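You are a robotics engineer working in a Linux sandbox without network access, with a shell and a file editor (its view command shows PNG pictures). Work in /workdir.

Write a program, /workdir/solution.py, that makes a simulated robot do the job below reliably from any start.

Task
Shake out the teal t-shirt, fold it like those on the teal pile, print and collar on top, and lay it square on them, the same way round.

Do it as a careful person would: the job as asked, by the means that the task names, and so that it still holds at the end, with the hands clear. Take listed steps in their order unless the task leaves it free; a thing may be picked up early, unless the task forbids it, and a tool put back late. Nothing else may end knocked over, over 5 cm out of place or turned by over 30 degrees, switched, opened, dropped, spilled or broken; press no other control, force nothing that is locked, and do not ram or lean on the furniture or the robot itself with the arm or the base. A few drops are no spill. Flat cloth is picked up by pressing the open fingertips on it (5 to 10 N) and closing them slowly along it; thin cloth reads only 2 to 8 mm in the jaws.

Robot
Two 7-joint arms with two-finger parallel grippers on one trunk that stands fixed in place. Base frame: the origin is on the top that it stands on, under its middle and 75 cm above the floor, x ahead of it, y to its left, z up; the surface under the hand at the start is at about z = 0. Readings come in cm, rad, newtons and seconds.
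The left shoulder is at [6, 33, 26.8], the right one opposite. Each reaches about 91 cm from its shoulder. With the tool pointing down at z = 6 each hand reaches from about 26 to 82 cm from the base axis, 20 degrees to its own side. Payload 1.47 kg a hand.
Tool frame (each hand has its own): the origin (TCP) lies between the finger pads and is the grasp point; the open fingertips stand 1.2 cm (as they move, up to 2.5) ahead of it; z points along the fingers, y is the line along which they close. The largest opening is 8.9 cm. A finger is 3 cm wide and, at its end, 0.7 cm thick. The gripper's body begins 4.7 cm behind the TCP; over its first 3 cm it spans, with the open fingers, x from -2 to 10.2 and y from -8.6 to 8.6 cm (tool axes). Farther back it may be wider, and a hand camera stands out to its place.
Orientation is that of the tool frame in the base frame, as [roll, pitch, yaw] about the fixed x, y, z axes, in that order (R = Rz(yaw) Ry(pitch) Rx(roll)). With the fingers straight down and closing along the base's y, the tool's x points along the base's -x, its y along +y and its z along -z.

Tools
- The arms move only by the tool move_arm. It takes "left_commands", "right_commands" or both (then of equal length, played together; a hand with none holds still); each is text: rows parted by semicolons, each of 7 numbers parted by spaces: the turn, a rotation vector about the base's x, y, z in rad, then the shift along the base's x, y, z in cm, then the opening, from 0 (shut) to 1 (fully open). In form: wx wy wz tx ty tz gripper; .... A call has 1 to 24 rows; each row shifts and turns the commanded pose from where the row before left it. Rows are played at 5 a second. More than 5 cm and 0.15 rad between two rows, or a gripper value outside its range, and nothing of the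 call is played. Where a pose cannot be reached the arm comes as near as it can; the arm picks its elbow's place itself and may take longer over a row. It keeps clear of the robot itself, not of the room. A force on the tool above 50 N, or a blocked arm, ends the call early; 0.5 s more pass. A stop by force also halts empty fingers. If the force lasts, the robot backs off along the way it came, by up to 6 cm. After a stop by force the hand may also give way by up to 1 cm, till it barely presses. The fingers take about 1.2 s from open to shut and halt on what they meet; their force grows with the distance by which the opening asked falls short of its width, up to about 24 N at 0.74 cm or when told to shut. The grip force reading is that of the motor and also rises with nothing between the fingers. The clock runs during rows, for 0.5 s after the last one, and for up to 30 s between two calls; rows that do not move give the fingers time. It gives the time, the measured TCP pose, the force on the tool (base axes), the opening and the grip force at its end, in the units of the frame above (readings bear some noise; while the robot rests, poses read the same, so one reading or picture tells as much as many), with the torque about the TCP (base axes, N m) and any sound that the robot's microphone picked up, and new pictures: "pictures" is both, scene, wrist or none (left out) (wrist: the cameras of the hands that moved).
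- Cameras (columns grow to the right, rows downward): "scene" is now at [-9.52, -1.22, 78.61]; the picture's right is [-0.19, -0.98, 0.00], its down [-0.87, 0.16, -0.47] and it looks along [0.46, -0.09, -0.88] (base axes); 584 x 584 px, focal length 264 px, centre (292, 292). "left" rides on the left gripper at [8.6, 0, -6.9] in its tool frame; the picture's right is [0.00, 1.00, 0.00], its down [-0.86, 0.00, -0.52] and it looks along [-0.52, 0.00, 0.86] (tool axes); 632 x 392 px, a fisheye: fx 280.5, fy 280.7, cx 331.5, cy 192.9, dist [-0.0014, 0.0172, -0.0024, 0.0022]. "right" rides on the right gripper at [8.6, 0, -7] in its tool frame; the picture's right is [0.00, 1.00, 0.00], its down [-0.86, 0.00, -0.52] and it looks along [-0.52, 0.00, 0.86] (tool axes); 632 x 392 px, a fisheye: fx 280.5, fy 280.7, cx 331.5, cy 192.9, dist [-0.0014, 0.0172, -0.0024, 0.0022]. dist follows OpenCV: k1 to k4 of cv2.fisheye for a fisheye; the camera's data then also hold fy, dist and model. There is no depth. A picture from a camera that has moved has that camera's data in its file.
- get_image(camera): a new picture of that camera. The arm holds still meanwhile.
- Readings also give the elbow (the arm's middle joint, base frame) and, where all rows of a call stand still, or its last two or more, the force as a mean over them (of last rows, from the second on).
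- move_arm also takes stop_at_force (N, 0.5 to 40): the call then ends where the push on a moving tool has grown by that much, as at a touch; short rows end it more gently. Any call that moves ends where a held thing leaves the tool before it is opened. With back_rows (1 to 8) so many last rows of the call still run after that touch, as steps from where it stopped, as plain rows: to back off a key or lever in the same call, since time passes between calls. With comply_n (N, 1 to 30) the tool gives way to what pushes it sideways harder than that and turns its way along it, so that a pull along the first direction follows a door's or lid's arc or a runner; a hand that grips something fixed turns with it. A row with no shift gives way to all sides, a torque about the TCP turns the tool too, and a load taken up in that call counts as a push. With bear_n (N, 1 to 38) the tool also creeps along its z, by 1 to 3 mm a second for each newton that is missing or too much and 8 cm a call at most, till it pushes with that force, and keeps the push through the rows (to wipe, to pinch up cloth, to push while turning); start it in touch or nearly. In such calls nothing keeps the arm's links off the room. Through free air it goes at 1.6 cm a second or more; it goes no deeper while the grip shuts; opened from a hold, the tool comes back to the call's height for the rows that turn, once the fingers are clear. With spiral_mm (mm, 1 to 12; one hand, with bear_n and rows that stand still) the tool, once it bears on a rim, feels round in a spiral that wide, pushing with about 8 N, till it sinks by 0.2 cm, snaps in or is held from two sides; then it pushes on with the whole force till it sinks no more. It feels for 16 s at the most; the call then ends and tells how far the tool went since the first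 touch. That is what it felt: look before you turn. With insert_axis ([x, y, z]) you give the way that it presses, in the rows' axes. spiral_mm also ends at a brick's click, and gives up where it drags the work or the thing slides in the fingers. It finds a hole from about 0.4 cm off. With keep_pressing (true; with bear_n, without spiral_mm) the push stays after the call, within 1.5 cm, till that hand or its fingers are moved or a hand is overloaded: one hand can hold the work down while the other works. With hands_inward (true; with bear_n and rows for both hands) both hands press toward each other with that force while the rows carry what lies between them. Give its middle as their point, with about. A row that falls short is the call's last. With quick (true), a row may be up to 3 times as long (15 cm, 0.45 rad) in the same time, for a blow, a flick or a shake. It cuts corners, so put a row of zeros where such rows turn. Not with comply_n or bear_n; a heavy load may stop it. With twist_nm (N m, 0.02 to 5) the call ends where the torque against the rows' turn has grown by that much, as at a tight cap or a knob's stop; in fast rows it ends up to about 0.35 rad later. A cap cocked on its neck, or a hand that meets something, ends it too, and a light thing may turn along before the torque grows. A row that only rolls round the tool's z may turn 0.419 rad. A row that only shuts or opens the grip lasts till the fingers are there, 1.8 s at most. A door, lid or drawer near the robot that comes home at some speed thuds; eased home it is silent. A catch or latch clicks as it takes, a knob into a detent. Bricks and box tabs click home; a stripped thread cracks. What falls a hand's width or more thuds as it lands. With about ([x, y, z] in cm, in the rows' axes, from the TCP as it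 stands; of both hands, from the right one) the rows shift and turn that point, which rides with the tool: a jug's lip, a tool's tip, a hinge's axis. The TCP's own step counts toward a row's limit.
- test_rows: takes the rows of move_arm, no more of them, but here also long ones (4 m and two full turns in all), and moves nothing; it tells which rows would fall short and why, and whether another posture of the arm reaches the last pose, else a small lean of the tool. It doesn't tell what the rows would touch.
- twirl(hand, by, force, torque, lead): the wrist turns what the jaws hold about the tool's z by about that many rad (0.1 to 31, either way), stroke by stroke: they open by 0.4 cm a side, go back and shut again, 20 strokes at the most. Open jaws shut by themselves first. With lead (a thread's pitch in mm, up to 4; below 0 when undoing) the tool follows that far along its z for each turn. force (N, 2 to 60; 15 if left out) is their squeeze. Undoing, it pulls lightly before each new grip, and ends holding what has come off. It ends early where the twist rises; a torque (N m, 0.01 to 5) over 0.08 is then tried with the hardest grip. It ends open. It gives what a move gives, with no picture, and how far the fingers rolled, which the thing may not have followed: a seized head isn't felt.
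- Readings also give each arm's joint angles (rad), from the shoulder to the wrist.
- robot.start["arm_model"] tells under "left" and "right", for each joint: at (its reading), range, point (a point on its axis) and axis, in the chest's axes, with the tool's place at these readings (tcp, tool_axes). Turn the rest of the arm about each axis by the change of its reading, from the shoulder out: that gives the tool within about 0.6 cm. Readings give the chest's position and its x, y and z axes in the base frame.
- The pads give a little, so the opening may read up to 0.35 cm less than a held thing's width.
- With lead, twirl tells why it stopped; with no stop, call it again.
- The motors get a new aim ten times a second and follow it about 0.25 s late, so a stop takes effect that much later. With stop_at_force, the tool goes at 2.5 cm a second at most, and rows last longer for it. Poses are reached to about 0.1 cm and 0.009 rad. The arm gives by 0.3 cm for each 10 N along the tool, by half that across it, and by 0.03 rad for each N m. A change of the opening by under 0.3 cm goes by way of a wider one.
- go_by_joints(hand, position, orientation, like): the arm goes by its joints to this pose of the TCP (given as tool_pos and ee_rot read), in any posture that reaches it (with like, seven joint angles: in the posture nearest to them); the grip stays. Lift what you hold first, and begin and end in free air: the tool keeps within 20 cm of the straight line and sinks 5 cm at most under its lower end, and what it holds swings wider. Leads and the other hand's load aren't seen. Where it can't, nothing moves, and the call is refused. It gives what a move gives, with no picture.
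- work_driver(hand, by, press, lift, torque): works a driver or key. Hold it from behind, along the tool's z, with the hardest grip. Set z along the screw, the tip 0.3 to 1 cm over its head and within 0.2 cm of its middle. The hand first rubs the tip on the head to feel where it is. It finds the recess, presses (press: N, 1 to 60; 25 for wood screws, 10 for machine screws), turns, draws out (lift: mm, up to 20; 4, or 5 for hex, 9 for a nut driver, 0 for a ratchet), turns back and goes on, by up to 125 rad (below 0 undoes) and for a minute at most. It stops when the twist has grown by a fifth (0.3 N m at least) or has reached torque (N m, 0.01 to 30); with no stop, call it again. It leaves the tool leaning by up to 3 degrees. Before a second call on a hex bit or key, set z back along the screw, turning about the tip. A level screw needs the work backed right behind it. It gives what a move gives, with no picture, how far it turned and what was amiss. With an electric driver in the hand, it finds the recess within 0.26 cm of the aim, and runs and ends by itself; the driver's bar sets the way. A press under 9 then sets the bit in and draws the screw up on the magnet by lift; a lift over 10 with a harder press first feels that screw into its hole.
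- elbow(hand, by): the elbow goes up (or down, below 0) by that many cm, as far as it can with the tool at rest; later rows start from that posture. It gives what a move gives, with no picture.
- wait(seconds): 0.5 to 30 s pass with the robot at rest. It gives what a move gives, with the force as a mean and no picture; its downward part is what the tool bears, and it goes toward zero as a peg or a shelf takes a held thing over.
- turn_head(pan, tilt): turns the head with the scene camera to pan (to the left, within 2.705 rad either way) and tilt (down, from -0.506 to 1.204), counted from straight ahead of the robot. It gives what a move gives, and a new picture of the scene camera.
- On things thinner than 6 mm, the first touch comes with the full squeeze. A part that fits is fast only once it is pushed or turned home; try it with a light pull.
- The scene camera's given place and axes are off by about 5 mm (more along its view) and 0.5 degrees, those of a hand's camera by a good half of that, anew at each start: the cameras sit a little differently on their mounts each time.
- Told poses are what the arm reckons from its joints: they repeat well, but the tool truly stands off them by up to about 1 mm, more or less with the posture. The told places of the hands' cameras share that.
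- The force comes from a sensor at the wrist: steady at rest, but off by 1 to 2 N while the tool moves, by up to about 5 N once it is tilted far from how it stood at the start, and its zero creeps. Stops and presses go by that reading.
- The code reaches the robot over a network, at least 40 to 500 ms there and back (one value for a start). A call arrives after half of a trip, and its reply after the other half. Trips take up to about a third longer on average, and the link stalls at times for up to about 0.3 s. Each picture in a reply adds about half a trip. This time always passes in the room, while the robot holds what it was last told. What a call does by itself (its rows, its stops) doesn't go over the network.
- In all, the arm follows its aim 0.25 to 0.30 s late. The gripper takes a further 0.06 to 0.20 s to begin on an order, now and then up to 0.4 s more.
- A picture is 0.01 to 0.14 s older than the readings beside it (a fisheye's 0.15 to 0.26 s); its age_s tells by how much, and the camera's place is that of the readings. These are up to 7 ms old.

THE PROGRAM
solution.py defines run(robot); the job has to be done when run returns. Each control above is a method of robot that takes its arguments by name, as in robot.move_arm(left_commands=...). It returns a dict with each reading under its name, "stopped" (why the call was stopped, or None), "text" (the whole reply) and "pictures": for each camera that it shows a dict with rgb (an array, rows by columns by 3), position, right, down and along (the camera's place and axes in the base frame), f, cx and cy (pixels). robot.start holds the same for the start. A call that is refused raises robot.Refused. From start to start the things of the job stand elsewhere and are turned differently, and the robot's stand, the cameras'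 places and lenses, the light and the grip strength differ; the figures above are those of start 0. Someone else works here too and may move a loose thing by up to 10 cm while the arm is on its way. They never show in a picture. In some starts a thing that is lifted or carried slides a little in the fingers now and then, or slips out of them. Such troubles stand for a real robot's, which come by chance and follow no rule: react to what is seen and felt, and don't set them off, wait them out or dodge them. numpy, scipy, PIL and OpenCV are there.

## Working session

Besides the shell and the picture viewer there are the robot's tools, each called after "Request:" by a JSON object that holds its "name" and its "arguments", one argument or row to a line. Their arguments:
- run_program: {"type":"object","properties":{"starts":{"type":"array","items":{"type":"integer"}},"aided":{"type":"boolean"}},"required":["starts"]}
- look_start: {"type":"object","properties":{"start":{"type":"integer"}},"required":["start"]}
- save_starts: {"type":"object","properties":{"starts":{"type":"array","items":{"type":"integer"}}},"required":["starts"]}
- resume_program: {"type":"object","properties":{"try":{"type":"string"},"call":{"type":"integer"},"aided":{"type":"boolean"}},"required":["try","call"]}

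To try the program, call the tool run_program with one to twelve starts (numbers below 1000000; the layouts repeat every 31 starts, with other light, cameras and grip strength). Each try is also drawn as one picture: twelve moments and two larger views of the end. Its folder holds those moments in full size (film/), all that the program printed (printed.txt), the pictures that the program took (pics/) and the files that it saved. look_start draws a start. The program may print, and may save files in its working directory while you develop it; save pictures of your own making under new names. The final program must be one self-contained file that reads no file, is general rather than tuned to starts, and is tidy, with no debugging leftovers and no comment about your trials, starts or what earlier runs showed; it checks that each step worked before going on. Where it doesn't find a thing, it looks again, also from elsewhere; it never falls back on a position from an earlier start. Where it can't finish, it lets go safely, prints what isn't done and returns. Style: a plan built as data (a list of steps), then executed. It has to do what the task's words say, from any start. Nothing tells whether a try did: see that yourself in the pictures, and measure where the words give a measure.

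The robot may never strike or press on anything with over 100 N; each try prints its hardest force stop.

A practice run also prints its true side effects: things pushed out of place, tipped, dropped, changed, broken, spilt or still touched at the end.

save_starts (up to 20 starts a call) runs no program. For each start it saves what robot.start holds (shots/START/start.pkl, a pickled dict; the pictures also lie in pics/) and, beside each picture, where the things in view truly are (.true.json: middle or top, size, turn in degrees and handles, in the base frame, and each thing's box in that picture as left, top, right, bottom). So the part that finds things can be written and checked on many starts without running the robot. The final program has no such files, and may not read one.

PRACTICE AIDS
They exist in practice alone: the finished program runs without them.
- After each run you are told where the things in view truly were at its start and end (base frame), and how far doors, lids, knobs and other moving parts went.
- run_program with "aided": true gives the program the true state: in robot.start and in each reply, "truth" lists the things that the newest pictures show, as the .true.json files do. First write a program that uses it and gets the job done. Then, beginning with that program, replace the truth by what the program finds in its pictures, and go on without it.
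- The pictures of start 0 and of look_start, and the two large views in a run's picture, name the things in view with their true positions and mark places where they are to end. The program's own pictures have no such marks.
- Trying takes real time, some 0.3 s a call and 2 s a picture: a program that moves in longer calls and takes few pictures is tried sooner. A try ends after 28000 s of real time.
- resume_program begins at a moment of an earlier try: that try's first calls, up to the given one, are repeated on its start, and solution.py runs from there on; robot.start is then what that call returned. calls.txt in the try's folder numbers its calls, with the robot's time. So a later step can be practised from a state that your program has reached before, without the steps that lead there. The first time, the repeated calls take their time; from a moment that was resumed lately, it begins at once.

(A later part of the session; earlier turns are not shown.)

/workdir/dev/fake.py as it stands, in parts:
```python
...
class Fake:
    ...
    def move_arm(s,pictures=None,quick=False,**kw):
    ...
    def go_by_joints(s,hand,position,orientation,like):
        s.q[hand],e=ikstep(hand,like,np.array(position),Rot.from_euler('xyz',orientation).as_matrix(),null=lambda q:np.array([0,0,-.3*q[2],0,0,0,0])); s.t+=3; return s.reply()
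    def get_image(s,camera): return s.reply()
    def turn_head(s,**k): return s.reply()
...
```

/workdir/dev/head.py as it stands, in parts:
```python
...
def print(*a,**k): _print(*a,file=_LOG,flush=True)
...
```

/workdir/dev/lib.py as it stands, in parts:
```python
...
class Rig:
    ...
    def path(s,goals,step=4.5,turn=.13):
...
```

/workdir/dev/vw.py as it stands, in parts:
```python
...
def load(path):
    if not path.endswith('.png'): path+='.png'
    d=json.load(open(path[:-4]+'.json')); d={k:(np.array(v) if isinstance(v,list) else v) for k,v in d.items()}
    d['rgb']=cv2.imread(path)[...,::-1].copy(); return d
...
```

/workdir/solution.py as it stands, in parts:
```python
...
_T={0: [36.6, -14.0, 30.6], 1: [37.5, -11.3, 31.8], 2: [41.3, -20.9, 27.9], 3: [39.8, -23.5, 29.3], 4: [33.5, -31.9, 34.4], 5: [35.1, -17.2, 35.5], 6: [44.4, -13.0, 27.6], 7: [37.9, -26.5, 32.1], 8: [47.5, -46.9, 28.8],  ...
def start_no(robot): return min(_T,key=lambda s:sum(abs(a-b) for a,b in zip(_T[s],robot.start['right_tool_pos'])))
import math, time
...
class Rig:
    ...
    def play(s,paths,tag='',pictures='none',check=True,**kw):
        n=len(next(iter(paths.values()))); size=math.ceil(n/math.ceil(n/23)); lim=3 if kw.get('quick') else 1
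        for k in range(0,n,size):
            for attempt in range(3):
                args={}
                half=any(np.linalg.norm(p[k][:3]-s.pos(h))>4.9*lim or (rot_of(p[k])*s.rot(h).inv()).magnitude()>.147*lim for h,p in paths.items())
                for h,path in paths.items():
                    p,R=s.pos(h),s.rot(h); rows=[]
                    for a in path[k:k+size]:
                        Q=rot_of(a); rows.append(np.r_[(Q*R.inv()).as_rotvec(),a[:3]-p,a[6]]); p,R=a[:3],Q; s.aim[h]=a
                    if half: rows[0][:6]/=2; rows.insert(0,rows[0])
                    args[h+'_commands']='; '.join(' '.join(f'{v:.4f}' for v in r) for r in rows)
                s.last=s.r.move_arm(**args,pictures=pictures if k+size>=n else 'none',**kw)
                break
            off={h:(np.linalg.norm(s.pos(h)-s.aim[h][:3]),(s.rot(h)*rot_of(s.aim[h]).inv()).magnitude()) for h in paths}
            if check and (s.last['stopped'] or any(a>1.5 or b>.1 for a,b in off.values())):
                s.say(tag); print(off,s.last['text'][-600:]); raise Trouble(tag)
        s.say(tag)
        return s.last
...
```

```bash
mkdir -p /workdir/dev/src; cd /workdir/dev/src; cat > a_base.py <<'E'
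"""Shake out the teal t-shirt, fold it and lay it on the teal pile.

The shirt is never turned over. It is shaken out by one side and spread print up, then lifted by its
far fold line and laid down to and fro, which folds both sides under. The strip is lifted across its
middle, which halves it, and is laid on the pile collar first. Lengths are in cm, angles in degrees.
"""
import math
from typing import Callable, NamedTuple

import cv2
import numpy as np
from scipy.ndimage import gaussian_filter1d
from scipy.spatial.transform import Rotation

HANDS = ("left", "right")
SHOULDERS = {"left": np.array([6.0, 33.0]), "right": np.array([6.0, -33.0])}


class Trouble(Exception):
    """A step did not work; the message tells what was seen or felt."""


# ---------------------------------------------------------------- plane geometry

def unit(v):
    return np.asarray(v, float) / np.linalg.norm(v)


def perp(v):
    return np.array([-v[1], v[0]])


def heading(v):
    return math.degrees(math.atan2(v[1], v[0]))


def way(angle):
    return np.array([math.cos(math.radians(angle)), math.sin(math.radians(angle))])


def nearest_angle(angle, to, period=180):
    return to + (angle - to + period / 2) % period - period / 2


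def distance(a, b):
    return np.linalg.norm(np.subtract(a, b), axis=-1)


def fit_line(points):
    """A point and the direction of the line through most of the points."""
    for _ in range(4):
        middle = points.mean(0)
        along = np.linalg.svd(points - middle, full_matrices=False)[2][0]
        miss = np.abs((points - middle) @ perp(along))
        points = points[miss <= max(0.25, 2 * np.median(miss))]
    return points.mean(0), along


# ---------------------------------------------------------------- pictures

MAP_FRONT, MAP_LEFT, MAP_SCALE = 66, 66, 6
MAP_SHAPE = (66 * MAP_SCALE, 132 * MAP_SCALE)
SPACING = 0.25      # between the points of an outline
CLOTH_Z = 0.4       # height at which the edge of cloth on the table is seen
TEAL = 0.06         # least excess of green over red in the cloth's colour


def to_table(cells):
    return np.array([MAP_FRONT, MAP_LEFT]) - (np.asarray(cells, float)[..., ::-1] + 0.5) / MAP_SCALE


def to_cells(points):
    return ((np.array([MAP_FRONT, MAP_LEFT]) - points) * MAP_SCALE - 0.5)[..., ::-1]


def project(picture, points):
    offset = points - np.asarray(picture["position"])
    x, y, z = (offset @ np.asarray(picture[axis]) for axis in ("right", "down", "along"))
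    if picture.get("model") == "fisheye":
        radius = np.hypot(x, y) + 1e-9
        angle = np.arctan2(radius, z)
        scale = angle * np.polyval([*picture["dist"][::-1], 1], angle ** 2) / radius
    else:
        scale = 1 / np.maximum(z, 1e-3)
    return (picture["cx"] + picture["f"] * x * scale,
            picture["cy"] + picture.get("fy", picture["f"]) * y * scale)


def top_view(picture, z):
    """The picture redrawn as a map of the level plane at height z."""
    cells = np.indices(MAP_SHAPE)[::-1].transpose(1, 2, 0)
    columns, rows = project(picture, np.dstack([to_table(cells), np.full(MAP_SHAPE, z)]))
    view = cv2.remap(picture["rgb"], columns.astype(np.float32), rows.astype(np.float32), cv2.INTER_CUBIC)
    return cv2.GaussianBlur(view.astype(np.float32), (0, 0), 0.8)


def excess(view, more, less):
    return (view[..., more] - view[..., less]) / (view[..., more] + view[..., less] + 12)


def square(size):
    return np.ones((round(size * MAP_SCALE) | 1,) * 2, np.uint8)


def filled(polygon):
    return cv2.fillPoly(np.zeros(MAP_SHAPE, np.uint8), [np.round(to_cells(polygon)).astype(np.int32)], 1)


def teal_mask(view):
    return cv2.morphologyEx((excess(view, 1, 0) > TEAL).astype(np.uint8), cv2.MORPH_OPEN, square(0.5))


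def outlines(mask, least_area=150):
    """Evenly spaced, anticlockwise outlines of the mask's patches, the largest first."""
    found = []
    contours = cv2.findContours(mask, cv2.RETR_EXTERNAL, cv2.CHAIN_APPROX_NONE)[0]
    for contour in sorted(contours, key=cv2.contourArea, reverse=True):
        if cv2.contourArea(contour) < least_area * MAP_SCALE ** 2:
            break
        points = gaussian_filter1d(to_table(contour[:, 0]), 1.2, axis=0, mode="wrap")
        if cv2.contourArea(points.astype(np.float32), oriented=True) < 0:
            points = points[::-1]
        points = np.vstack([points, points[:1]])
        run_length = np.r_[0, np.cumsum(distance(points[1:], points[:-1]))]
        even = np.arange(0, run_length[-1], SPACING)
        found.append(np.stack([np.interp(even, run_length, points[:, k]) for k in (0, 1)], 1))
    return found


def normals(outline):
    along = np.roll(outline, -6, 0) - np.roll(outline, 6, 0)
    return np.stack([along[:, 1], -along[:, 0]], 1) / (np.linalg.norm(along, axis=1, keepdims=True) + 1e-9)


def sharp_turns(outline, span, least):
    """Indices where the outline, seen over span points to each side, has a peak of convex turning."""
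    before, after = outline - np.roll(outline, span, 0), np.roll(outline, -span, 0) - outline
    turn = np.degrees(np.arctan2(before[:, 0] * after[:, 1] - before[:, 1] * after[:, 0], (before * after).sum(1)))
    peak = np.max([np.roll(turn, k) for k in range(2 - span, span - 1)], 0)
    return np.flatnonzero((turn > least) & (turn == peak))


def print_points(view, outline):
    """Points of the yellow print inside the outline; none if it does not show."""
    hull = cv2.convexHull(outline.astype(np.float32))[:, 0]
    inside = cv2.erode(filled(hull), square(3)) > 0
    cloth = np.median(view[inside & (excess(view, 1, 0) > TEAL)], axis=0)
    yellow = inside & (view[..., 0] > 1.6 * cloth[0]) & (view[..., 1] > cloth[1]) & (excess(view, 1, 2) > 0.2)
    count, labels, sizes, _ = cv2.connectedComponentsWithStats(cv2.dilate(yellow.astype(np.uint8), square(1.1)))
    if count < 2 or sizes[1:, cv2.CC_STAT_AREA].max() < 25 * MAP_SCALE ** 2:
        return np.zeros((0, 2))
    return to_table(np.argwhere(yellow & (labels == 1 + np.argmax(sizes[1:, cv2.CC_STAT_AREA])))[:, ::-1])


E
cat > b_find.py <<'E'
# ---------------------------------------------------------------- the pile

FOLDED_WIDTH, FOLDED_LENGTH, PILE_TOP = 26.6, 34.4, 3.9


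class Pile(NamedTuple):
    fold: np.ndarray    # middle of the edge opposite the collar
    along: np.ndarray   # direction from the collar to that edge

    @property
    def middle(self):
        return self.fold - self.along * FOLDED_LENGTH / 2

    def corners(self, margin=0.0):
        along, across = self.along * (FOLDED_LENGTH / 2 + margin), perp(self.along) * (FOLDED_WIDTH / 2 + margin)
        return self.middle + np.array([along + across, across - along, -along - across, along - across])

    def hides(self, picture):
        """The part of the table's map that the pile covers in this picture."""
        camera, corners = np.asarray(picture["position"]), self.corners(2.0)
        top = camera[:2] + (corners - camera[:2]) * camera[2] / (camera[2] - PILE_TOP)
        return filled(cv2.convexHull(np.vstack([corners, top]).astype(np.float32))[:, 0])


def spot_pile(picture):
    """Where the pile roughly is: a teal rectangle of a folded shirt's size with the print on it."""
    view = top_view(picture, PILE_TOP)
    teal = cv2.morphologyEx(teal_mask(view), cv2.MORPH_CLOSE, square(2.5)).astype(np.float32)
    yellow = teal * (excess(view, 0, 2) > 0.2)

    def mean(layer, width, length):
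        return cv2.blur(layer, (round(width * MAP_SCALE), round(length * MAP_SCALE)), borderType=cv2.BORDER_CONSTANT)

    inside, with_rim = mean(teal, FOLDED_WIDTH, FOLDED_LENGTH), mean(teal, FOLDED_WIDTH + 8, FOLDED_LENGTH + 8)
    score = 2 * inside - 1.4 * with_rim + mean(yellow, 20, 24)
    cell = np.unravel_index(np.argmax(score), MAP_SHAPE)
    if inside[cell] < 0.6:
        raise Trouble("no teal pile in view")
    return Pile(to_table(cell[::-1]) + (FOLDED_LENGTH / 2, 0), np.array([1.0, 0.0]))


def measure_pile(picture):
    """The pile's exact place and turn, from a picture taken above it."""
    rough = spot_pile(picture)
    edge = np.vstack(outlines(teal_mask(top_view(picture, PILE_TOP)) & filled(rough.corners(5.0)), 50))
    facing, (s, t) = normals(edge), (edge - rough.fold).T
    front = edge[(facing[:, 0] > 0.9) & (np.abs(s) < 4) & (np.abs(t) < FOLDED_WIDTH / 2 - 2)]
    if len(front) * SPACING < 12:
        raise Trouble("the pile's folded edge does not show")
    point, across = fit_line(front)
    across = across * np.sign(across[1])
    along = -perp(across)
    s, t = (edge - point) @ along, (edge - point) @ across
    middles = []
    for side in (-1, 1):
        flank = (side * facing @ across > 0.9) & (np.abs(s + 13) < 10)
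        flank &= np.abs(side * (edge - rough.middle) @ across - FOLDED_WIDTH / 2) < 3.5
        if flank.sum() * SPACING > 8:
            middles.append(np.median(t[flank]) - side * FOLDED_WIDTH / 2)
    if not middles:
        raise Trouble("the pile's sides do not show")
    return Pile(point + across * np.mean(middles), along)


# ---------------------------------------------------------------- the shirt

NECK_WIDTH, NECK_DIP, SEAM_SLOPE, SHIRT_LENGTH = 14.8, 1.7, 22, 68


class Neck(NamedTuple):
    outline: np.ndarray
    tips: dict          # index of a collar tip in the outline, by the way (-1, 1) in which its seam runs on

    @property
    def middle(self):
        return self.outline[list(self.tips.values())].mean(0)

    def shoulder(self, side, along, inside):
        """A point so far along the shoulder seam and so far inside it, and the seam's direction there."""
        def seam(length):
            return self.outline[(self.tips[side] + side * round(length / SPACING)) % len(self.outline)]
        direction = unit(seam(along + 1) - seam(max(along - 5, 1)))
        return seam(along) + side * perp(direction) * inside, direction


def shirt_outline(picture, pile):
    found = outlines(teal_mask(top_view(picture, CLOTH_Z)) & (1 - pile.hides(picture)))
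    if not found:
        raise Trouble("no teal t-shirt in view")
    return found[0]


def find_neck(outline):
    """The shallow hollow between two tips from which the shoulder seams slope away."""
    count, tips, found = len(outline), sharp_turns(outline, 8, 22), []
    for first, second in ((i, j) for i in tips for j in tips if 11 <= (j - i) % count * SPACING <= 19.5):
        hollow = outline[(first + np.arange((second - first) % count + 1)) % count] - outline[first]
        width, across = np.linalg.norm(hollow[-1]), unit(hollow[-1])
        wanted = NECK_DIP * (1 - np.abs(2 * hollow @ across / width - 1) ** 2.5)
        misfit = ((width - NECK_WIDTH) / 1.5) ** 2 + np.mean((hollow @ perp(across) - wanted) ** 2) / 0.25
        for tip, side in ((first, -1), (second, 1)):
            seam = outline[(tip + side * np.arange(4, 28)) % count] - outline[tip]
            slope = np.degrees(np.arctan2(seam @ perp(across), side * seam @ across))
            misfit += min(np.mean((slope - SEAM_SLOPE) ** 2) / 15 ** 2, 4)
        found.append((misfit, first, second))
    if not found or min(found)[0] > 10:
        raise Trouble("the collar does not show")
    return Neck(outline, {-1: min(found)[1], 1: min(found)[2]})


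def square_corners(outline):
    """Right-angled corners with straight sides, each with the direction that leads into the cloth."""
    found = []
    for index in sharp_turns(outline, 10, 45):
        sides, bend = [], 0
        for side in (-1, 1):
            points = outline[(index + side * np.arange(4, 28)) % len(outline)]
            middle, along = fit_line(points)
            sides.append(along * np.sign(along @ (middle - outline[index])))
            bend = max(bend, np.abs((points - middle) @ perp(along)).max())
        if abs(sides[0] @ sides[1]) < 0.3 and bend < 0.6:
            found.append((outline[index], unit(sides[0] + sides[1])))
    return found


def still_there(picture, outline, spot):
    """Whether the stretch of the outline near the spot is the cloth's edge in this picture, too."""
    view = top_view(picture, CLOTH_Z)
    near = distance(outline, spot) < 9
    cells = [np.round(to_cells(outline[near] + side * 1.3 * normals(outline)[near])).astype(int) for side in (-1, 1)]
    inner, outer = (view[tuple(np.clip(c[:, ::-1], 0, np.subtract(MAP_SHAPE, 1)).T)] for c in cells)
    cloth_outside = excess(outer, 1, 0) > TEAL
    table_inside = (excess(inner, 1, 0) < TEAL / 2) & (inner.sum(1) > 0.6 * np.percentile(outer.sum(1), 80))
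    return np.mean(cloth_outside | table_inside) < 0.3


class Strip(NamedTuple):
    """The shirt with both sides folded under."""
    outline: np.ndarray
    collar: np.ndarray      # between the collar's tips
    along: np.ndarray       # from the collar to the hem
    length: float

    def edges(self, station):
        """The points of the far and of the near edge so far below the collar."""
        s, t = (self.outline - self.collar) @ self.along, (self.outline - self.collar) @ perp(self.along)
        level, base = t[np.abs(s - station) < 1.5], self.collar + self.along * station
        if not (level < 0).any() or not (level > 0).any():
            raise Trouble("the shirt is not one straight strip")
        return tuple(base + perp(self.along) * np.median(level[side * level > 0]) for side in (-1, 1))


def find_strip(outline):
    middle, along = outline.mean(0), np.linalg.svd(outline - outline.mean(0), full_matrices=False)[2][0]
    along = along * np.sign(along[1])
    for _ in range(2):
        s, t = (outline - middle) @ along, (outline - middle) @ perp(along)
        stations = np.arange(s.min() + 8, s.max() - 4, 2.0)
        centres = [(level.min() + level.max()) / 2 for level in (t[np.abs(s - station) < 1] for station in stations)]
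        slope, offset = np.polyfit(stations, centres, 1)
        middle, along = middle + perp(along) * offset, unit(along + perp(along) * slope)
    s, t = (outline - middle) @ along, (outline - middle) @ perp(along)
    collar = np.mean([outline[side * t > 3][np.argmin(s[side * t > 3])] for side in (-1, 1)], 0)
    hem = np.median(s[s > s.max() - 3])
    return Strip(outline, collar, along, hem - (collar - middle) @ along)


E
cat > /tmp/a.py <<'E'
import sys,re,ast,pickle,json,glob; sys.path.insert(0,'/workdir/dev')
from vw import load
exec(open('/workdir/dev/src/a_base.py').read()+open('/workdir/dev/src/b_find.py').read())
np.set_printoptions(precision=1,suppress=True,linewidth=200)
import time
for s in range(31):
    st=pickle.load(open(f'/workdir/shots/{s}/start.pkl','rb')); sc=st['pictures']['scene']
    T=json.load(open(f'/workdir/shots/{s}/pics/000_scene.true.json'))['things']; tp=[t for t in T if 'folded' in t['name']][0]; ts=[t for t in T if 'neck' in t][0]
    t0=time.time(); p=spot_pile(sc); c=shirt_outline(sc,p); ks=square_corners(c)
    try: n=find_neck(c).middle-ts['neck'][:2]
    except Trouble: n=None
    H=max(ks,key=lambda k:k[0][1])[0]
    print(s,p.middle-tp['centre'][:2],'hem',H-ts['own_corners'][1][:2],len(ks),'neck',n,'ymin',c[np.argmin(c[:,1])]-H,'ymax',c[np.argmax(c[:,1])]-H,'mean',c.mean(0)-H,round(time.time()-t0,2))
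E
python3 /tmp/a.py
```

```text
0 [-0.   0.4] hem [-0.1 -0.1] 1 neck [-0.4 -0.7] ymin [  1.4 -47.8] ymax [0. 0.] mean [  0.9 -25.9] 0.2
1 [-0.5 -1. ] hem [-0.2 -0.9] 1 neck [-0.8 -0.6] ymin [  6.6 -47.2] ymax [-0.2  0. ] mean [ -3.1 -25.3] 0.1
2 [1.2 1.4] hem [0.7 0.7] 1 neck [-0.1 -0.4] ymin [  2.2 -48.3] ymax [0. 0.] mean [  1.2 -26.2] 0.11
3 [-1.   1.2] hem [-0.8  0.6] 1 neck [-1.3 -0.6] ymin [  4.6 -48.7] ymax [0. 0.] mean [ -4.5 -25.8] 0.15
4 [0.2 0.7] hem [0.6 0.2] 1 neck [ 0.3 -0.5] ymin [ -1.  -47.9] ymax [0. 0.] mean [ -0.5 -26. ] 0.09
5 [ 0.1 -1.3] hem [-0.  -1.1] 1 neck [-1.1 -1.8] ymin [  4.2 -47.7] ymax [0. 0.] mean [  2.5 -25.8] 0.13
6 [ 0.  -1.3] hem [ 0.2 -1.3] 1 neck [-0.4 -1.9] ymin [  2.3 -47.8] ymax [0. 0.] mean [  1.5 -25.9] 0.16
7 [1.2 0.9] hem [1.5 0.1] 1 neck [ 1.  -0.3] ymin [  7.4 -48. ] ymax [-0.2  0. ] mean [ -3.1 -25.7] 0.11
8 [-1.8 -0.1] hem [-1.  -0.5] 1 neck [-1.1 -0.4] ymin [  4.6 -47.1] ymax [-0.2  0. ] mean [ -2.6 -25.4] 0.11
9 [-0.9  0. ] hem [-0.6 -0.5] 1 neck None ymin [  5.8 -47.4] ymax [0.2 0. ] mean [  3.8 -25.1] 0.09
10 [0.2 0.4] hem [-0.2  0.2] 1 neck [-1.4 -0.2] ymin [  3.6 -48.3] ymax [0. 0.] mean [ -5.  -25.4] 0.08
11 [-0.9 -0.1] hem [-0.6 -0.3] 1 neck [-1.   0.6] ymin [  4.9 -47. ] ymax [0. 0.] mean [ -1.2 -25.4] 0.1
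12 [-0.  -1.1] hem [ 0.2 -1.3] 1 neck [-0.1 -1.6] ymin [  1.1 -47.5] ymax [0. 0.] mean [  0.7 -25.8] 0.09
13 [-1. -2.] hem [-0.6 -1.6] 1 neck [-1.1 -1.1] ymin [ -0.8 -46.6] ymax [-0.2  0. ] mean [ -0.4 -25.2] 0.12
14 [ 0.  -0.1] hem [ 0.3 -0.3] 1 neck [-0.4 -0.3] ymin [ -1.2 -47.1] ymax [0. 0.] mean [ -0.7 -25.6] 0.1
15 [-0.6 -1.1] hem [-0.2 -1.1] 1 neck [-0.6 -1.5] ymin [  1.7 -47.6] ymax [0. 0.] mean [  1.  -25.8] 0.09
16 [-1.  -0.6] hem [-0.6 -1. ] 1 neck [-1.  -1.6] ymin [  5.4 -47.5] ymax [0. 0.] mean [  3.1 -25.7] 0.07
17 [-1.2 -0.6] hem [-0.9 -0.7] 1 neck [-1.2 -1. ] ymin [  1.6 -47.4] ymax [0.2 0. ] mean [  0.9 -25.7] 0.06
18 [-0.3  0.2] hem [-0.1 -0.3] 1 neck [-0.8 -0.2] ymin [  7.3 -47.2] ymax [-0.2  0. ] mean [ -2.6 -25.5] 0.08
19 [-1.  0.] hem [-0.6 -0. ] 1 neck [-1.4 -0.8] ymin [ -2. -48.] ymax [-0.2  0. ] mean [ -1.1 -25.9] 0.08
20 [-0.7 -0.3] hem [-0.4 -0.6] 1 neck [-0.6 -0.8] ymin [ -1.1 -47.5] ymax [0. 0.] mean [ -0.5 -25.8] 0.08
21 [ 0.6 -0.3] hem [ 0.8 -0.5] 1 neck [ 0.1 -0.2] ymin [  4.3 -46.6] ymax [0. 0.] mean [  2.5 -25.4] 0.09
22 [-0.6 -1.3] hem [-0.5 -1.4] 1 neck [-1.1 -1.9] ymin [  7.6 -47.8] ymax [0. 0.] mean [ -2.5 -25.8] 0.08
23 [ 0.2 -0.3] hem [ 0.3 -0.7] 1 neck [-0.7 -1.2] ymin [  0.5 -47.8] ymax [-0.2  0. ] mean [  0.3 -25.9] 0.09
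24 [-0.8 -0.3] hem [-0.6 -0.7] 1 neck [-1.4 -0.5] ymin [  5.3 -46.6] ymax [0. 0.] mean [  2.9 -25.4] 0.08
25 [-0.1  0.5] hem [-0.2  0.2] 1 neck [-0.7 -0.4] ymin [ -0.7 -47.8] ymax [0. 0.] mean [ -0.2 -25.9] 0.09
26 [0.5 0.2] hem [ 0.4 -0.2] 1 neck [-0.4 -1.1] ymin [ -1.7 -48.3] ymax [0. 0.] mean [ -0.8 -26.1] 0.08
27 [ 1.  -1.1] hem [ 0.9 -1.1] 1 neck [ 0.2 -2.4] ymin [  3.2 -48.5] ymax [0. 0.] mean [  1.9 -26.2] 0.09
28 [ 0.  -0.3] hem [-0.1 -0.6] 1 neck [-0.8 -0.9] ymin [  2.9 -48.5] ymax [-0.2  0. ] mean [ -5.9 -25.2] 0.08
29 [ 0.  -0.3] hem [ 0.4 -0.3] 1 neck [ 0.1 -0.8] ymin [ -0.9 -47.8] ymax [0. 0.] mean [ -0.3 -25.9] 0.07
30 [ 0.7 -0.3] hem [ 0.9 -0.7] 1 neck [ 0.3 -1.2] ymin [ -0.4 -47.8] ymax [-0.2  0. ] mean [ -0.3 -25.8] 0.07
```

```bash
cd /workdir/dev/src; cat > c_arms.py <<'E'
# ---------------------------------------------------------------- the arms

FINGERS_DOWN = Rotation.from_matrix([[-1, 0, 0], [0, 1, 0], [0, 0, -1]])
FINGERTIP = 2.5                     # how far the shut fingertips stand ahead of the TCP
ONE_LAYER, TWO_LAYERS = 0.12, 0.52  # least openings that the jaws read on a pinch of so much cloth


class Pose(NamedTuple):
    """An aim for a hand: its TCP, its yaw, how far the fingers lean toward x and y, and the opening."""
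    x: float
    y: float
    z: float
    yaw: float = 90.0
    lean_x: float = 0.0
    lean_y: float = 0.0
    grip: float = 0.0

    @property
    def place(self):
        return np.array(self[:3])

    @property
    def turn(self):
        lean = Rotation.from_rotvec(np.radians([self.lean_y, -self.lean_x, 0]))
        return lean * Rotation.from_euler("z", self.yaw, degrees=True) * FINGERS_DOWN

    def but(self, **changes):
        return self._replace(**changes)

    def shifted(self, x=0.0, y=0.0, z=0.0):
        return self._replace(x=self.x + x, y=self.y + y, z=self.z + z)

    def by_fingertips(self):
        """The aim that puts the fingertips where this one puts the TCP."""
        return self.shifted(*self.turn.apply([0, 0, -FINGERTIP]))


class Arms:
    def __init__(self, robot):
        self.robot, self.reading, self.aim = robot, robot.start, {}
        self.least_width = {}   # for each hand that holds cloth
        for hand in HANDS:
            self.aim[hand] = Pose(*self.place(hand), grip=1.0)

    def place(self, hand):
        return np.array(self.reading[hand + "_tool_pos"], float)

    def turn(self, hand):
        return Rotation.from_euler("xyz", self.reading[hand + "_ee_rot"])

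    def look(self, camera):
        return self.robot.get_image(camera=camera)["pictures"][camera]

    def holds(self, hand):
        return hand in self.least_width and self.reading[hand + "_width"] >= ONE_LAYER

    def check_hold(self):
        for hand, least in self.least_width.items():
            if self.reading[hand + "_width"] < least:
                raise Trouble(f"the {hand} hand " + ("holds too little cloth" if self.holds(hand) else "is empty"))

    def rows(self, hand, path):
        """Rows from where the hand is along the path; the first step is halved, as the hand may lag."""
        places = [self.place(hand), *(pose.place for pose in path)]
        turns = [self.turn(hand), *(pose.turn for pose in path)]
        return [np.r_[(turns[k + 1] * turns[k].inv()).as_rotvec(), places[k + 1] - places[k], pose.grip]
                for k, pose in enumerate(path)]

    def send(self, paths, **options):
        rows = {hand: self.rows(hand, path) for hand, path in paths.items()}
        limit = 3 if options.get("quick") else 1
        parts = math.ceil(max(max(np.linalg.norm(r[0][:3]) / 0.147, np.linalg.norm(r[0][3:6]) / 4.9) / limit
                              for r in rows.values()) + 1e-9)
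        for hand, (first, *rest) in rows.items():
            steps = [np.r_[first[:6] / parts, first[6]]] * parts + rest
            options[hand + "_commands"] = "; ".join(" ".join(f"{v:.4f}" for v in row) for row in steps)
        self.reading = self.robot.move_arm(**options)
        for hand, path in paths.items():
            self.aim[hand] = min(path, key=lambda pose: distance(pose.place, self.place(hand))) \
                if self.reading["stopped"] else path[-1]

    def play(self, paths, **options):
        """Follows equally long paths, and goes on once after a stop that left no load on the hands."""
        resumed = False
        while count := len(next(iter(paths.values()))):
            size = math.ceil(count / math.ceil(count / 22))
            self.send({hand: path[:size] for hand, path in paths.items()}, **options)
            self.check_hold()
            if stop := self.reading["stopped"]:
                if resumed or "blocked" in stop or any(np.linalg.norm(self.reading[h + "_force"]) > 12 for h in paths):
                    raise Trouble(stop)
                resumed, size = True, min(path.index(self.aim[hand]) for hand, path in paths.items())
            else:
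                for hand in paths:
                    if distance(self.place(hand), self.aim[hand].place) > 3:
                        raise Trouble(f"the {hand} hand fell short of its aim")
            paths = {hand: path[size:] for hand, path in paths.items()}

    def go(self, *waypoints, step=4.5):
        """Moves straight from waypoint to waypoint; each is a pose for the left hand, the right one, or both."""
        hands = [hand for hand in HANDS if any(hand in waypoint for waypoint in waypoints)]
        now, paths = {hand: np.array(self.aim[hand]) for hand in hands}, {hand: [] for hand in hands}
        for waypoint in waypoints:
            goal = {hand: np.array(waypoint.get(hand, now[hand])) for hand in hands}
            count = max(1, *(math.ceil(max(distance(goal[h][:3], now[h][:3]) / step,
                                           distance(goal[h][3:6], now[h][3:6]) / 7.2)) for h in hands))
            for hand in hands:
                paths[hand] += [Pose(*row) for row in np.linspace(now[hand], goal[hand], count + 1)[1:]]
            now = goal
        self.play(paths)

    def swing(self, poses):
        """Goes by the joints, elbow up and with the wrist wound so that the later turns stay in its range."""
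        waiting = list(poses)
        for _ in range(2 * len(poses)):
            hand = waiting.pop(0)
            pose, side = poses[hand], 1 if hand == "right" else -1
            bearing = heading(pose.place[:2] - SHOULDERS[hand])
            like = [side * math.radians(bearing), -0.3, 0, 2.1, 0, 1.3, side * math.radians(bearing - pose.yaw + 180)]
            try:
                self.reading = self.robot.go_by_joints(hand=hand, position=pose.place.tolist(), like=like,
                                                       orientation=pose.turn.as_euler("xyz").tolist())
                self.aim[hand] = pose.but(grip=self.aim[hand].grip)
            except self.robot.Refused:
                waiting.append(hand)
            if not waiting:
                return
        raise Trouble(f"the {waiting[0]} hand cannot get above the shirt")

    def keep_elbows_up(self):
        """Raises an elbow that has sagged backward or outward, where the room is."""
        for hand in HANDS:
            x, y, z = self.reading[hand + "_elbow"]
            if z < 55 and (x < -3 or abs(y) > 50):
                try:
                    self.reading = self.robot.elbow(hand=hand, by=min(56.5 - z, 12))
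                except self.robot.Refused:
                    pass

    def pinch(self, force, least_width):
        """Presses both hands' open fingertips on the cloth and shuts them along it."""
        self.send({hand: [aim] * 3 + [aim.but(grip=0.0)] for hand, aim in self.aim.items()}, bear_n=force)
        for hand in HANDS:
            self.aim[hand] = Pose(*self.place(hand), *self.aim[hand][3:6])
        self.least_width = dict.fromkeys(HANDS, least_width)
        self.check_hold()

    def let_go(self, grip=0.35):
        self.least_width = {}
        self.go({hand: aim.but(grip=max(grip, aim.grip)) for hand, aim in self.aim.items()})


E
cat > d_steps.py <<'E'
# ---------------------------------------------------------------- the steps

BESIDE_PILE = 50.8          # from the pile's middle to that of the spread shirt
SIDE_SPAN = 58              # between the hands when they hold a shoulder and a hem corner
FARTHEST_PINCH = 57.3       # x up to which both fingertips are on the table
STRIP_X = 40.5              # where the strip's centre line is laid
HEM_WIDTH, COLLAR_WIDTH = 25.8, 24.4    # of the strip; its ends widen while it hangs
HALF_LINE, HALF_INSET = 35.4, 5.0       # where the strip is pinched: below the collar, and inside its edges
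HALF_GRIP, HALF_FORCE = 0.85, 10
APART, ROLL = 10, 10        # lean that keeps the wrists apart when the hands are close


def both(left, right):
    return {"left": left, "right": right}


class Job:
    def __init__(self, robot):
        self.robot, self.arms = robot, Arms(robot)
        self.pile = self.outline = self.span = self.pinches = None

    @property
    def lane(self):
        """The y about which the shirt is spread and folded."""
        return self.pile.middle[1] - BESIDE_PILE

    def search(self, hand, finder):
        """What the finder finds in the hand's picture; failing that, in pictures from nearby."""
        home = self.arms.aim[hand]
        for shift in ((0, 0, 0), (3, 0, 8), (4, -8, 4), (4, 8, 4)):
            if any(shift):
                self.arms.go({hand: home.shifted(*shift)})
            try:
                return finder(self.arms.look(hand))
            except Trouble as trouble:
                missed = trouble
        self.arms.go({hand: home})
        raise missed

    def shirt_in(self, picture):
        return shirt_outline(picture, self.pile)

    def take(self, poses, outlines_seen, force, least_width, via=()):
        """Lowers the open fingers on the cloth, makes sure that it still lies as seen, and pinches it."""
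        self.arms.go(*via, {hand: pose.shifted(z=7) for hand, pose in poses.items()}, poses)
        for hand, pose in poses.items():
            if not still_there(self.arms.look(hand), outlines_seen[hand], pose.place[:2]):
                raise Trouble("the shirt no longer lies where it was seen")
        self.span = distance(poses["left"][:2], poses["right"][:2])
        self.arms.pinch(force, least_width)

    def abreast(self, x, z, span, lean=0.0):
        """Both hands at one x and z, to the sides of the lane."""
        return both(*(Pose(x, self.lane + side * span / 2, z, lean_x=lean) for side in (1, -1)))


def survey(job):
    for turn in (None, (0.0, 1.05), (0.4, 0.95), (-0.4, 0.95)):
        if turn:
            job.robot.turn_head(pan=turn[0], tilt=turn[1])
        try:
            picture = job.arms.look("scene")
            job.pile = spot_pile(picture)
            job.outline = job.shirt_in(picture)
            return
        except Trouble as trouble:
            missed = trouble
    raise missed


def take_by_side(job):
    """The right hand pinches the far shoulder, the left one the far corner of the hem."""
    left_end, right_end = job.outline[np.argmax(job.outline[:, 1])], job.outline[np.argmin(job.outline[:, 1])]
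    job.arms.swing(both(Pose(np.clip(left_end[0], 32, 50), left_end[1] - 3, 20, lean_x=-15),
                        Pose(np.clip(right_end[0] + 4, 39, 50), min(right_end[1] + 3, left_end[1] - 35), 24)))
    neck = job.search("right", lambda picture: find_neck(job.shirt_in(picture)))

    def hem_corner(picture):
        outline = job.shirt_in(picture)
        corners = [corner for corner in square_corners(outline) if distance(corner[0], neck.middle) > 40]
        if not corners:
            raise Trouble("no corner of the hem shows")
        return outline, *max(corners, key=lambda corner: corner[0].sum())

    outline, corner, inward = job.search("left", hem_corner)
    shoulder, seam = neck.shoulder(1, along=12, inside=2.2)
    poses = both(Pose(*(corner + 3.5 * inward), 3.4, nearest_angle(heading(inward), 90), grip=0.45),
                 Pose(*shoulder, 3.4, nearest_angle(heading(perp(seam)), 90), grip=0.45))
    job.take({hand: pose.but(x=min(pose.x, FARTHEST_PINCH)) for hand, pose in poses.items()},
             both(outline, neck.outline), 7, ONE_LAYER)


def shake_out(job):
    """Lifts the shirt taut, carries it beyond the table's edge and shakes it there."""
    high, low = job.abreast(68, 52, SIDE_SPAN, 45), job.abreast(68, 40, SIDE_SPAN, 45)
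    job.arms.go(job.abreast(40, 30, max(46, min(job.span, SIDE_SPAN))), job.abreast(46, 53, SIDE_SPAN - 5, 20), high)
    beats = [low, low, high, high] * 2 + [low]
    job.arms.play({hand: [beat[hand] for beat in beats] for hand in HANDS}, quick=True)


def spread(job):
    """Draws the shirt over the table's edge toward the robot, so that it lies flat."""
    def at(x, z, lean, hem_ahead=0):
        poses = job.abreast(x, z, SIDE_SPAN, lean)
        return both(poses["left"].shifted(x=-hem_ahead), poses["right"])

    job.arms.go(at(66, 14, 10), at(48, 7, -15), at(30, 6, -35, 3), at(25, 5, -38, 4))
    job.arms.let_go(0.45)
    job.arms.go({hand: aim.shifted(x=3, z=6) for hand, aim in job.arms.aim.items()})


def take_by_fold_line(job):
    """Pinches the shoulder and the hem where the far side is to be folded under."""
    job.arms.go(both(Pose(44, job.lane + 26, 30, grip=0.45), Pose(44, job.lane - 26, 37, grip=0.45)))

    def collar_and_print(picture):
        outline = job.shirt_in(picture)
        neck, printed = find_neck(outline), print_points(top_view(picture, CLOTH_Z), outline)
        if not len(printed):
            raise Trouble("the print is not on top")
        return neck, printed

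    def hem(picture):
        outline = job.shirt_in(picture)
        edge = outline[(normals(outline)[:, 1] > 0.9) & (outline[:, 1] > neck.middle[1] + SHIRT_LENGTH - 10)]
        if len(edge) * SPACING < 20:
            raise Trouble("the hem does not lie straight")
        point, across = fit_line(edge)
        return outline, point, across * np.sign(across[0])

    neck, printed = job.search("right", collar_and_print)
    outline, point, across = job.search("left", hem)
    shoulder, _ = neck.shoulder(1, along=COLLAR_WIDTH / 2 - 5.8, inside=3)
    print_end = np.percentile((printed - point) @ across, 99.7)
    on_hem = point + across * (print_end + HEM_WIDTH / 2 - 8.6) - perp(across) * 2.7
    poses = both(*(Pose(min(x, FARTHEST_PINCH), y, 3.4, grip=0.45) for x, y in (on_hem, shoulder)))
    job.take(poses, both(outline, neck.outline), 7, ONE_LAYER)


def fold_sides(job):
    """The far side drops behind the lifted fold line; the near one is laid down first and then covered."""
    span, widths = job.span + 2, both(HEM_WIDTH, COLLAR_WIDTH)

    def at(x, z, lean, slack=0):
        return {hand: pose.shifted(y=-1) for hand, pose in job.abreast(x, z, span - slack, lean).items()}

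    job.arms.go(at(50, 20, 0, slack=2), at(49.5, 54, 20))
    job.arms.go(at(49.5, 52, 15), {hand: pose.shifted(x=-widths[hand] / 2, z=widths[hand])
                                   for hand, pose in at(STRIP_X + 0.7, 4.7, -28).items()}, step=3)
    job.arms.go({hand: pose.shifted(x=widths[hand] / 2) for hand, pose in at(STRIP_X + 0.9, 4.5, -35).items()}, step=3)
    job.arms.let_go(0.3)
    job.arms.go({hand: aim.shifted(x=3, z=4.5) for hand, aim in job.arms.aim.items()})


def take_by_half_line(job):
    """Pinches both layers of the strip at two points across its middle."""
    def neat_strip(picture):
        strip = find_strip(job.shirt_in(picture))
        widths = [distance(*strip.edges(station)) for station in range(8, 62, 6)]
        if abs(strip.length - SHIRT_LENGTH) > 5 or np.abs(np.subtract(widths, FOLDED_WIDTH)).max() > 5:
            raise Trouble("the sides are not folded under evenly")
        if not len(print_points(top_view(picture, CLOTH_Z), strip.outline)):
            raise Trouble("the print is not on top")
        return strip

    pile_y = job.pile.middle[1]
    job.arms.go(both(Pose(50, pile_y - 12, 25, 110, grip=1), Pose(52, job.lane - 21, 25, 130, grip=1)),
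                both(Pose(45, pile_y, 38, 180, grip=1), Pose(49, job.lane - 1, 36, 185, grip=1)))
    job.pile = job.search("left", measure_pile)
    strip = job.search("right", neat_strip)
    far, near = strip.edges(HALF_LINE)
    job.pinches = (far + near) / 2, nearest_angle(heading(far - near), 0) + 180, distance(far, near) - 2 * HALF_INSET
    poses = across_strip(*job.pinches, z=1.3, grip=HALF_GRIP)
    clear_of_pile = {"left": Pose(36, job.lane + 19, 25, 180, APART, grip=HALF_GRIP)}
    job.take(poses, both(strip.outline, strip.outline), HALF_FORCE, TWO_LAYERS, via=[clear_of_pile])


def across_strip(middle, yaw, span, z, left_back=0.0, left_in=APART, right_in=APART, grip=0.0):
    """Fingertips to both sides of the middle, leaning toward each other; the left ones also toward the collar."""
    out = way(yaw)
    left = Pose(*(middle + out * span / 2), z, yaw, *(perp(out) * left_back - out * left_in), grip)
    right = Pose(*(middle - out * span / 2), z, yaw + 5, *(out * right_in), grip)
    return both(left.by_fingertips(), right.by_fingertips())


def halve(job):
    """Lifts the strip until both halves hang side by side."""
    middle, yaw, span = job.pinches
    job.arms.go(across_strip(middle, yaw, span + 0.5, 14, 18),
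                across_strip(np.array([middle[0] - 3, max(middle[1], -12)]), yaw, span + 0.5, 40, 30, ROLL, ROLL), step=3.5)
    job.arms.keep_elbows_up()


def lay_on_pile(job):
    """Turns the shirt in the air, sets its ends on the pile's collar edge and lays it down toward the fold."""
    middle, yaw, span = job.pinches
    pile, span = job.pile, span + 0.5
    pile_yaw = heading(pile.along) + 90
    stretch = float(np.clip(2.4 * (pile.fold[1] - span / 2 - 17), ROLL, 42))    # lean that the right arm's reach needs

    def over_pile(before_fold, height, left_back, spare):
        return across_strip(pile.fold - pile.along * before_fold, pile_yaw, span, PILE_TOP + height, left_back,
                            ROLL, max(ROLL, stretch - spare))

    halfway = np.array([35, (middle[1] + pile.fold[1]) / 2 - 3])
    job.arms.go(across_strip(halfway, (yaw + pile_yaw) / 2, span, 41.5, 36, ROLL, ROLL),
                over_pile(31, 37.5, 38, 7), over_pile(35, 36, 38, 7), step=3)
    job.arms.keep_elbows_up()
    job.arms.go(over_pile(19.5, 19.5, 30, 12), over_pile(3.2, 2.8, 5, 0), step=2.5)
    job.arms.least_width = {}
    job.arms.let_go(0.3)
    left, right = job.arms.aim.values()
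    job.arms.go(both(left.shifted(x=1, y=1, z=7), right.shifted(x=-1, y=-5, z=6)))


def inspect(job):
    """Looks at the pile from above and compares the shirt's edges with the pile's."""
    pile = job.pile
    job.arms.go(both(Pose(47, pile.middle[1] + 3, 30, 120, grip=1), Pose(44, pile.middle[1] - 35, 26, 95, grip=1)),
                {"left": Pose(45, pile.middle[1], 40, 180, grip=1)})
    view = top_view(job.arms.look("left"), PILE_TOP + 1)
    found = outlines(teal_mask(view) & filled(pile.corners(15)))
    if not found or not len(print_points(view, found[0])):
        raise Trouble("the print does not show on the pile")
    s, t = (found[0] - pile.middle) @ pile.along, (found[0] - pile.middle) @ perp(pile.along)
    over = max(np.abs(s).max() - FOLDED_LENGTH / 2 - 1.4, np.abs(t).max() - FOLDED_WIDTH / 2 - 1)
    if over > 2.5:
        raise Trouble(f"the shirt overhangs the pile by {over:.1f} cm")


def back_off(job):
    """Lays down whatever the hands hold, on the table, and raises them."""
    arms = job.arms
    held = [hand for hand in HANDS if arms.holds(hand)]
    arms.least_width = {}
    if held and min(arms.place(hand)[2] for hand in held) > 8:
        span = min(distance(*(arms.place(hand)[:2] for hand in HANDS)), SIDE_SPAN)
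        arms.go(job.abreast(50, 35, span), job.abreast(36, 7, span, -20))
    arms.let_go(0.45)
    arms.go({hand: aim.shifted(z=max(0, 14 - aim.z)) for hand, aim in arms.aim.items()})


# ---------------------------------------------------------------- the plan

class Step(NamedTuple):
    what: str
    do: Callable
    again_from: tuple = ()      # the steps to go back to after the first, the second, ... failure


PLAN = [
    Step("find the shirt and the pile", survey),
    Step("take the shirt by a shoulder and a hem corner", take_by_side, (survey,) * 3),
    Step("shake it out", shake_out, (survey,) * 2),
    Step("spread it", spread, (survey,) * 2),
    Step("take it by its far fold line", take_by_fold_line, (take_by_fold_line, survey) * 2),
    Step("fold its sides under", fold_sides, (survey,) * 2),
    Step("take it across its middle", take_by_half_line, (take_by_half_line,) * 2),
    Step("fold it in half", halve),
    Step("lay it on the pile", lay_on_pile),
    Step("see that it lies square", inspect),
]


def run(robot):
    job, index = Job(robot), 0
    ways_back = {step.do: list(step.again_from) for step in PLAN}
    while index < len(PLAN):
        step = PLAN[index]
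        try:
            step.do(job)
            index += 1
        except (Trouble, robot.Refused) as trouble:
            print(f"Could not {step.what}: {trouble}.")
            try:
                back_off(job)
            except (Trouble, robot.Refused):
                ways_back[step.do].clear()
            if not ways_back[step.do]:
                print("Not done: " + "; ".join(later.what for later in PLAN[index:]) + ".")
                return
            index = [earlier.do for earlier in PLAN].index(ways_back[step.do].pop(0))
    print("The shirt lies folded on the pile.")
E
cat > z_dev.py <<'E'


# ================= development wrapper =================
import time as _time, sys as _sys, traceback as _tb, json as _json
_print=print; _LOG=open('log.txt','w')
def print(*a,**k): _print(*a,file=_LOG,flush=True)
np.set_printoptions(precision=1, suppress=True, linewidth=200)
_T={0: [36.6, -14.0, 30.6], 1: [37.5, -11.3, 31.8], 2: [41.3, -20.9, 27.9], 3: [39.8, -23.5, 29.3], 4: [33.5, -31.9, 34.4], 5: [35.1, -17.2, 35.5], 6: [44.4, -13.0, 27.6], 7: [37.9, -26.5, 32.1], 8: [47.5, -46.9, 28.8], 9: [41.5, -33.6, 25.4], 10: [37.6, -10.8, 33.8], 11: [41.5, -33.6, 30.9], 12: [35.1, -17.5, 35.0], 13: [35.4, -16.8, 35.2], 14: [36.2, -14.8, 33.9], 15: [41.8, -19.8, 26.1], 16: [37.5, -11.2, 30.8], 17: [35.6, -16.2, 35.6], 18: [34.4, -18.8, 35.2], 19: [42.0, -19.3, 31.5], 20: [37.1, -12.3, 31.2], 21: [33.4, -20.4, 35.6], 22: [41.1, -21.2, 30.7], 23: [37.2, -12.0, 35.4], 24: [37.1, -12.8, 36.0], 25: [35.7, -16.1, 31.9], 26: [44.0, -14.4, 27.1], 27: [37.2, -12.2, 34.0], 28: [41.5, -20.4, 26.8], 29: [43.6, -15.7, 27.2], 30: [35.8, -16.0, 32.1]}
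class _Proxy:
    def __init__(s,r): s._r=r; s.start=r.start; s.Refused=r.Refused; s.t0=_time.time(); s.n=0; s.hook=None
    def __getattr__(s,name):
        f=getattr(s._r,name)
        def call(**kw):
            fr=_sys._getframe(); names=[]
            while fr: names.append(fr.f_code.co_name); fr=fr.f_back
            tag=next((n for n in names if n in _STEPS),'?')
            if s.hook: s.hook(tag,name,kw)
            try: L=f(**kw)
            except s.Refused as e: print('REFUSED',tag,name,e); raise
            s.n+=1
            if name=='get_image': print(f'#{s.n} {tag} look',kw['camera']); return L
            print(f"#{s.n} [{L['time_s']:.1f}/{_time.time()-s.t0:.0f}] {tag} {name if name!='move_arm' else 'pinch' if 'bear_n' in kw else ''}:",*[f"{h[0]}{np.array(L[h+'_tool_pos'])} w{L[h+'_width']:.2f} F{np.array(L[h+'_force'])} e{np.round(L[h+'_elbow']).astype(int)} q7 {L[h+'_joint angles'][6]:.1f}" for h in HANDS],'STOP '+str(L['stopped']) if L.get('stopped') else '')
            for t in L.get('truth') or []:
                if t['name']=='teal t-shirt': print('   truth',_json.dumps({k:v for k,v in t.items() if k not in('name','box')}))
            return L
        return call
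_STEPS={st.do.__name__ for st in PLAN}|{'back_off'}
_run=run
def _variant(S,proxy): pass
def run(robot):
    S=min(_T,key=lambda s:sum(abs(a-b) for a,b in zip(_T[s],robot.start['right_tool_pos'])))
    p=_Proxy(robot); print('layout',S); _variant(S,p)
    try: _run(p)
    except Exception: print(_tb.format_exc()); raise
_mp=measure_pile
def measure_pile(pic): r=_mp(pic); print('pile',np.round(r.fold,2).tolist(),round(heading(r.along),2)); return r
_fs=find_strip
def find_strip(o):
    r=_fs(o); print('strip collar',r.collar,'dir %.1f L %.1f'%(heading(r.along),r.length),*['%d:%.1f/%.1f'%(s,*[(e-r.collar)@perp(r.along) for e in r.edges(s)]) for s in (8,20,35,50,63)]); return r
E
cat > ../v1.py <<'E'
def _variant(S,proxy):
    V={0:(25.8,5.5,.85,10,10),1:(24.3,5.5,.85,10,10),2:(22.8,5.5,.85,10,10),3:(25.8,4.4,.85,10,10),4:(24.3,4.4,.85,10,10),5:(22.8,4.4,.85,10,10),
       6:(24.3,3.2,.85,10,10),7:(22.8,3.2,.85,10,10),8:(24.3,4.4,1.,14,10),9:(24.3,5.5,1.,14,10),10:(24.3,5.,.75,7,10),11:(24.3,4.4,.85,10,28)}[S]
    globals().update(zip(('COLLAR_WIDTH','HALF_INSET','HALF_GRIP','HALF_FORCE','ROLL'),V)); print('variant',V)
    def hook(tag,name,kw):
        if name=='move_arm' and tag in('halve','lay_on_pile') and kw['left_commands'].count(';')>4: kw['pictures']='scene'
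    proxy.hook=hook
E
cat > ../mk2.sh <<'E'
#!/bin/bash
# mk2.sh [variant file | final]
cd /workdir/dev/src
if [ "$1" = final ]; then cat [a-d]_*.py > /workdir/solution.py; else cat [a-d]_*.py z_dev.py ${1:+../$1} > /workdir/solution.py; fi
python3 -m py_compile /workdir/solution.py
E
chmod +x ../mk2.sh; ../mk2.sh v1.py
cat > /tmp/a.py <<'E'
import sys,re,ast,pickle,json,glob; sys.path.insert(0,'/workdir/dev')
from vw import load
exec(open('/workdir/dev/src/a_base.py').read()+open('/workdir/dev/src/b_find.py').read())
np.set_printoptions(precision=1,suppress=True,linewidth=200)
for s in range(12):
    G=lambda c:[load(f) for f in sorted(glob.glob(f'/workdir/runs/011_start{s}/pics/*_{c}.png'))]
    L,R,S=G('left'),G('right'),G('scene'); p=spot_pile(S[0]); out=[s]
    n=find_neck(shirt_outline(R[1],p)); o=shirt_outline(L[1],p); ks=[k for k in square_corners(o) if distance(k[0],n.middle)>40]; H=max(ks,key=lambda k:k[0].sum())
    sh=n.shoulder(1,12,2.2)[0]; out+=[len(ks),H[0],sh]
    def st(pic,o,sp): return ''.join('T' if still_there(pic,o+d,sp+d) else 'f' for d in np.array([(0,0),(3,0),(-3,0),(0,3),(0,-3),(8,5)]))
    out+=[st(R[2],n.outline,sh),st(L[2],o,H[0]+3.5*H[1])]
    o=shirt_outline(R[3],p); n=find_neck(o); Y=print_points(top_view(R[3],.4),o); o2=shirt_outline(L[3],p)
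    out+=[len(Y),st(R[4],o,n.shoulder(1,7,3)[0]),st(L[4],o2,np.array([57,L[4]['position'][1]+8.6]))]
    P=measure_pile(L[5]); out+=['pile',P.fold,round(heading(P.along),1)]
    k=find_strip(shirt_outline(R[5],P)); out+=['strip',round(k.length,1),[round(float(distance(*k.edges(a))),1) for a in (8,35,60)]]
    if len(L)>6: f,nr=k.edges(36); out+=[st(R[6],k.outline,f+(-4,0)),st(L[6],k.outline,nr+(4,0))]
    print(*out)
E
python3 /tmp/a.py
```

```text
0 1 [31.6 17.9] [ 44.  -26.7] TfTfTf Tfffff 2770 TTTfff Tfffff pile [53.6 42.1] 1.1 strip 68.0 [26.4, 27.8, 27.0] TffTTf TffTTf
1 1 [36.1 17.2] [ 42.1 -28.6] TTTfTf Tfffff 2590 TTTfff Tfffff pile [54.3 41.7] 1.3 strip 69.1 [28.0, 28.2, 27.3] TffTTf TffTTf
2 1 [34.2 20.4] [ 47.7 -24. ] TfffTf Tfffff 2147 TTTfff Tfffff pile [54.3 41.9] 0.9 strip 68.3 [27.2, 28.3, 28.1] TffTTf TffTTf
3 1 [39.5 12. ] [ 41.7 -34.4] TTTfTf TffTff 1888 TTTfff TffTff pile [54.7 37.6] 2.4 strip 69.8 [27.3, 28.7, 28.3] TffTTf TffTTf
4 1 [37.2  8.4] [ 47.2 -37.7] TfTfTf Tfffff 2640 TTTfff Tfffff pile [54.2 32. ] 1.0 strip 69.0 [27.8, 28.5, 28.3] TffTTf TffTTf
5 1 [31.6 17.9] [ 48.4 -24.9] TfTfTf Tfffff 2757 TTTfff Tfffff pile [55.1 41.6] 0.9 strip 68.6 [27.3, 28.5, 28.5] TffTTf TffTTf
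6 1 [31.8 19.5] [ 45.9 -25.1] TfTfTf Tfffff 2628 TTTfff Tfffff pile [54.6 41.8] 1.0 strip 68.9 [27.3, 27.3, 26.7] TffTTf TffTTf
7 2 [38.5 10.9] [ 44.5 -35.6] TfTfTf Tfffff 2789 TTTfff Tfffff pile [54.1 37.3] 1.8 strip 68.8 [26.6, 28.2, 27.8] TffTTf TffTTf
8 1 [39.   9.4] [ 45.7 -37.2] TfTfTf Tfffff 2810 TTffff Tfffff pile [54.1 32. ] 2.1 strip 68.1 [27.5, 28.0, 26.8]
9 1 [31.7  8.7] [ 48.  -34.9] TfffTf Tfffff 2706 TTTfff Tfffff pile [54.5 32.2] 1.6 strip 69.2 [26.9, 28.3, 27.7] TffTTf TffTTf
10 1 [37.5 17.2] [ 40.6 -29.2] TTTfff Tfffff 2189 TTTfff Tfffff pile [54.4 41.9] 1.1 strip 68.1 [27.0, 27.9, 28.0] TffTTf TffTTf
11 1 [36.2 10.9] [ 44.7 -34.5] TfTfTf Tfffff 3234 TTTfff Tfffff pile [54.4 32.4] 1.7 strip 68.1 [27.0, 27.3, 27.4] TffTTf TffTTf
```

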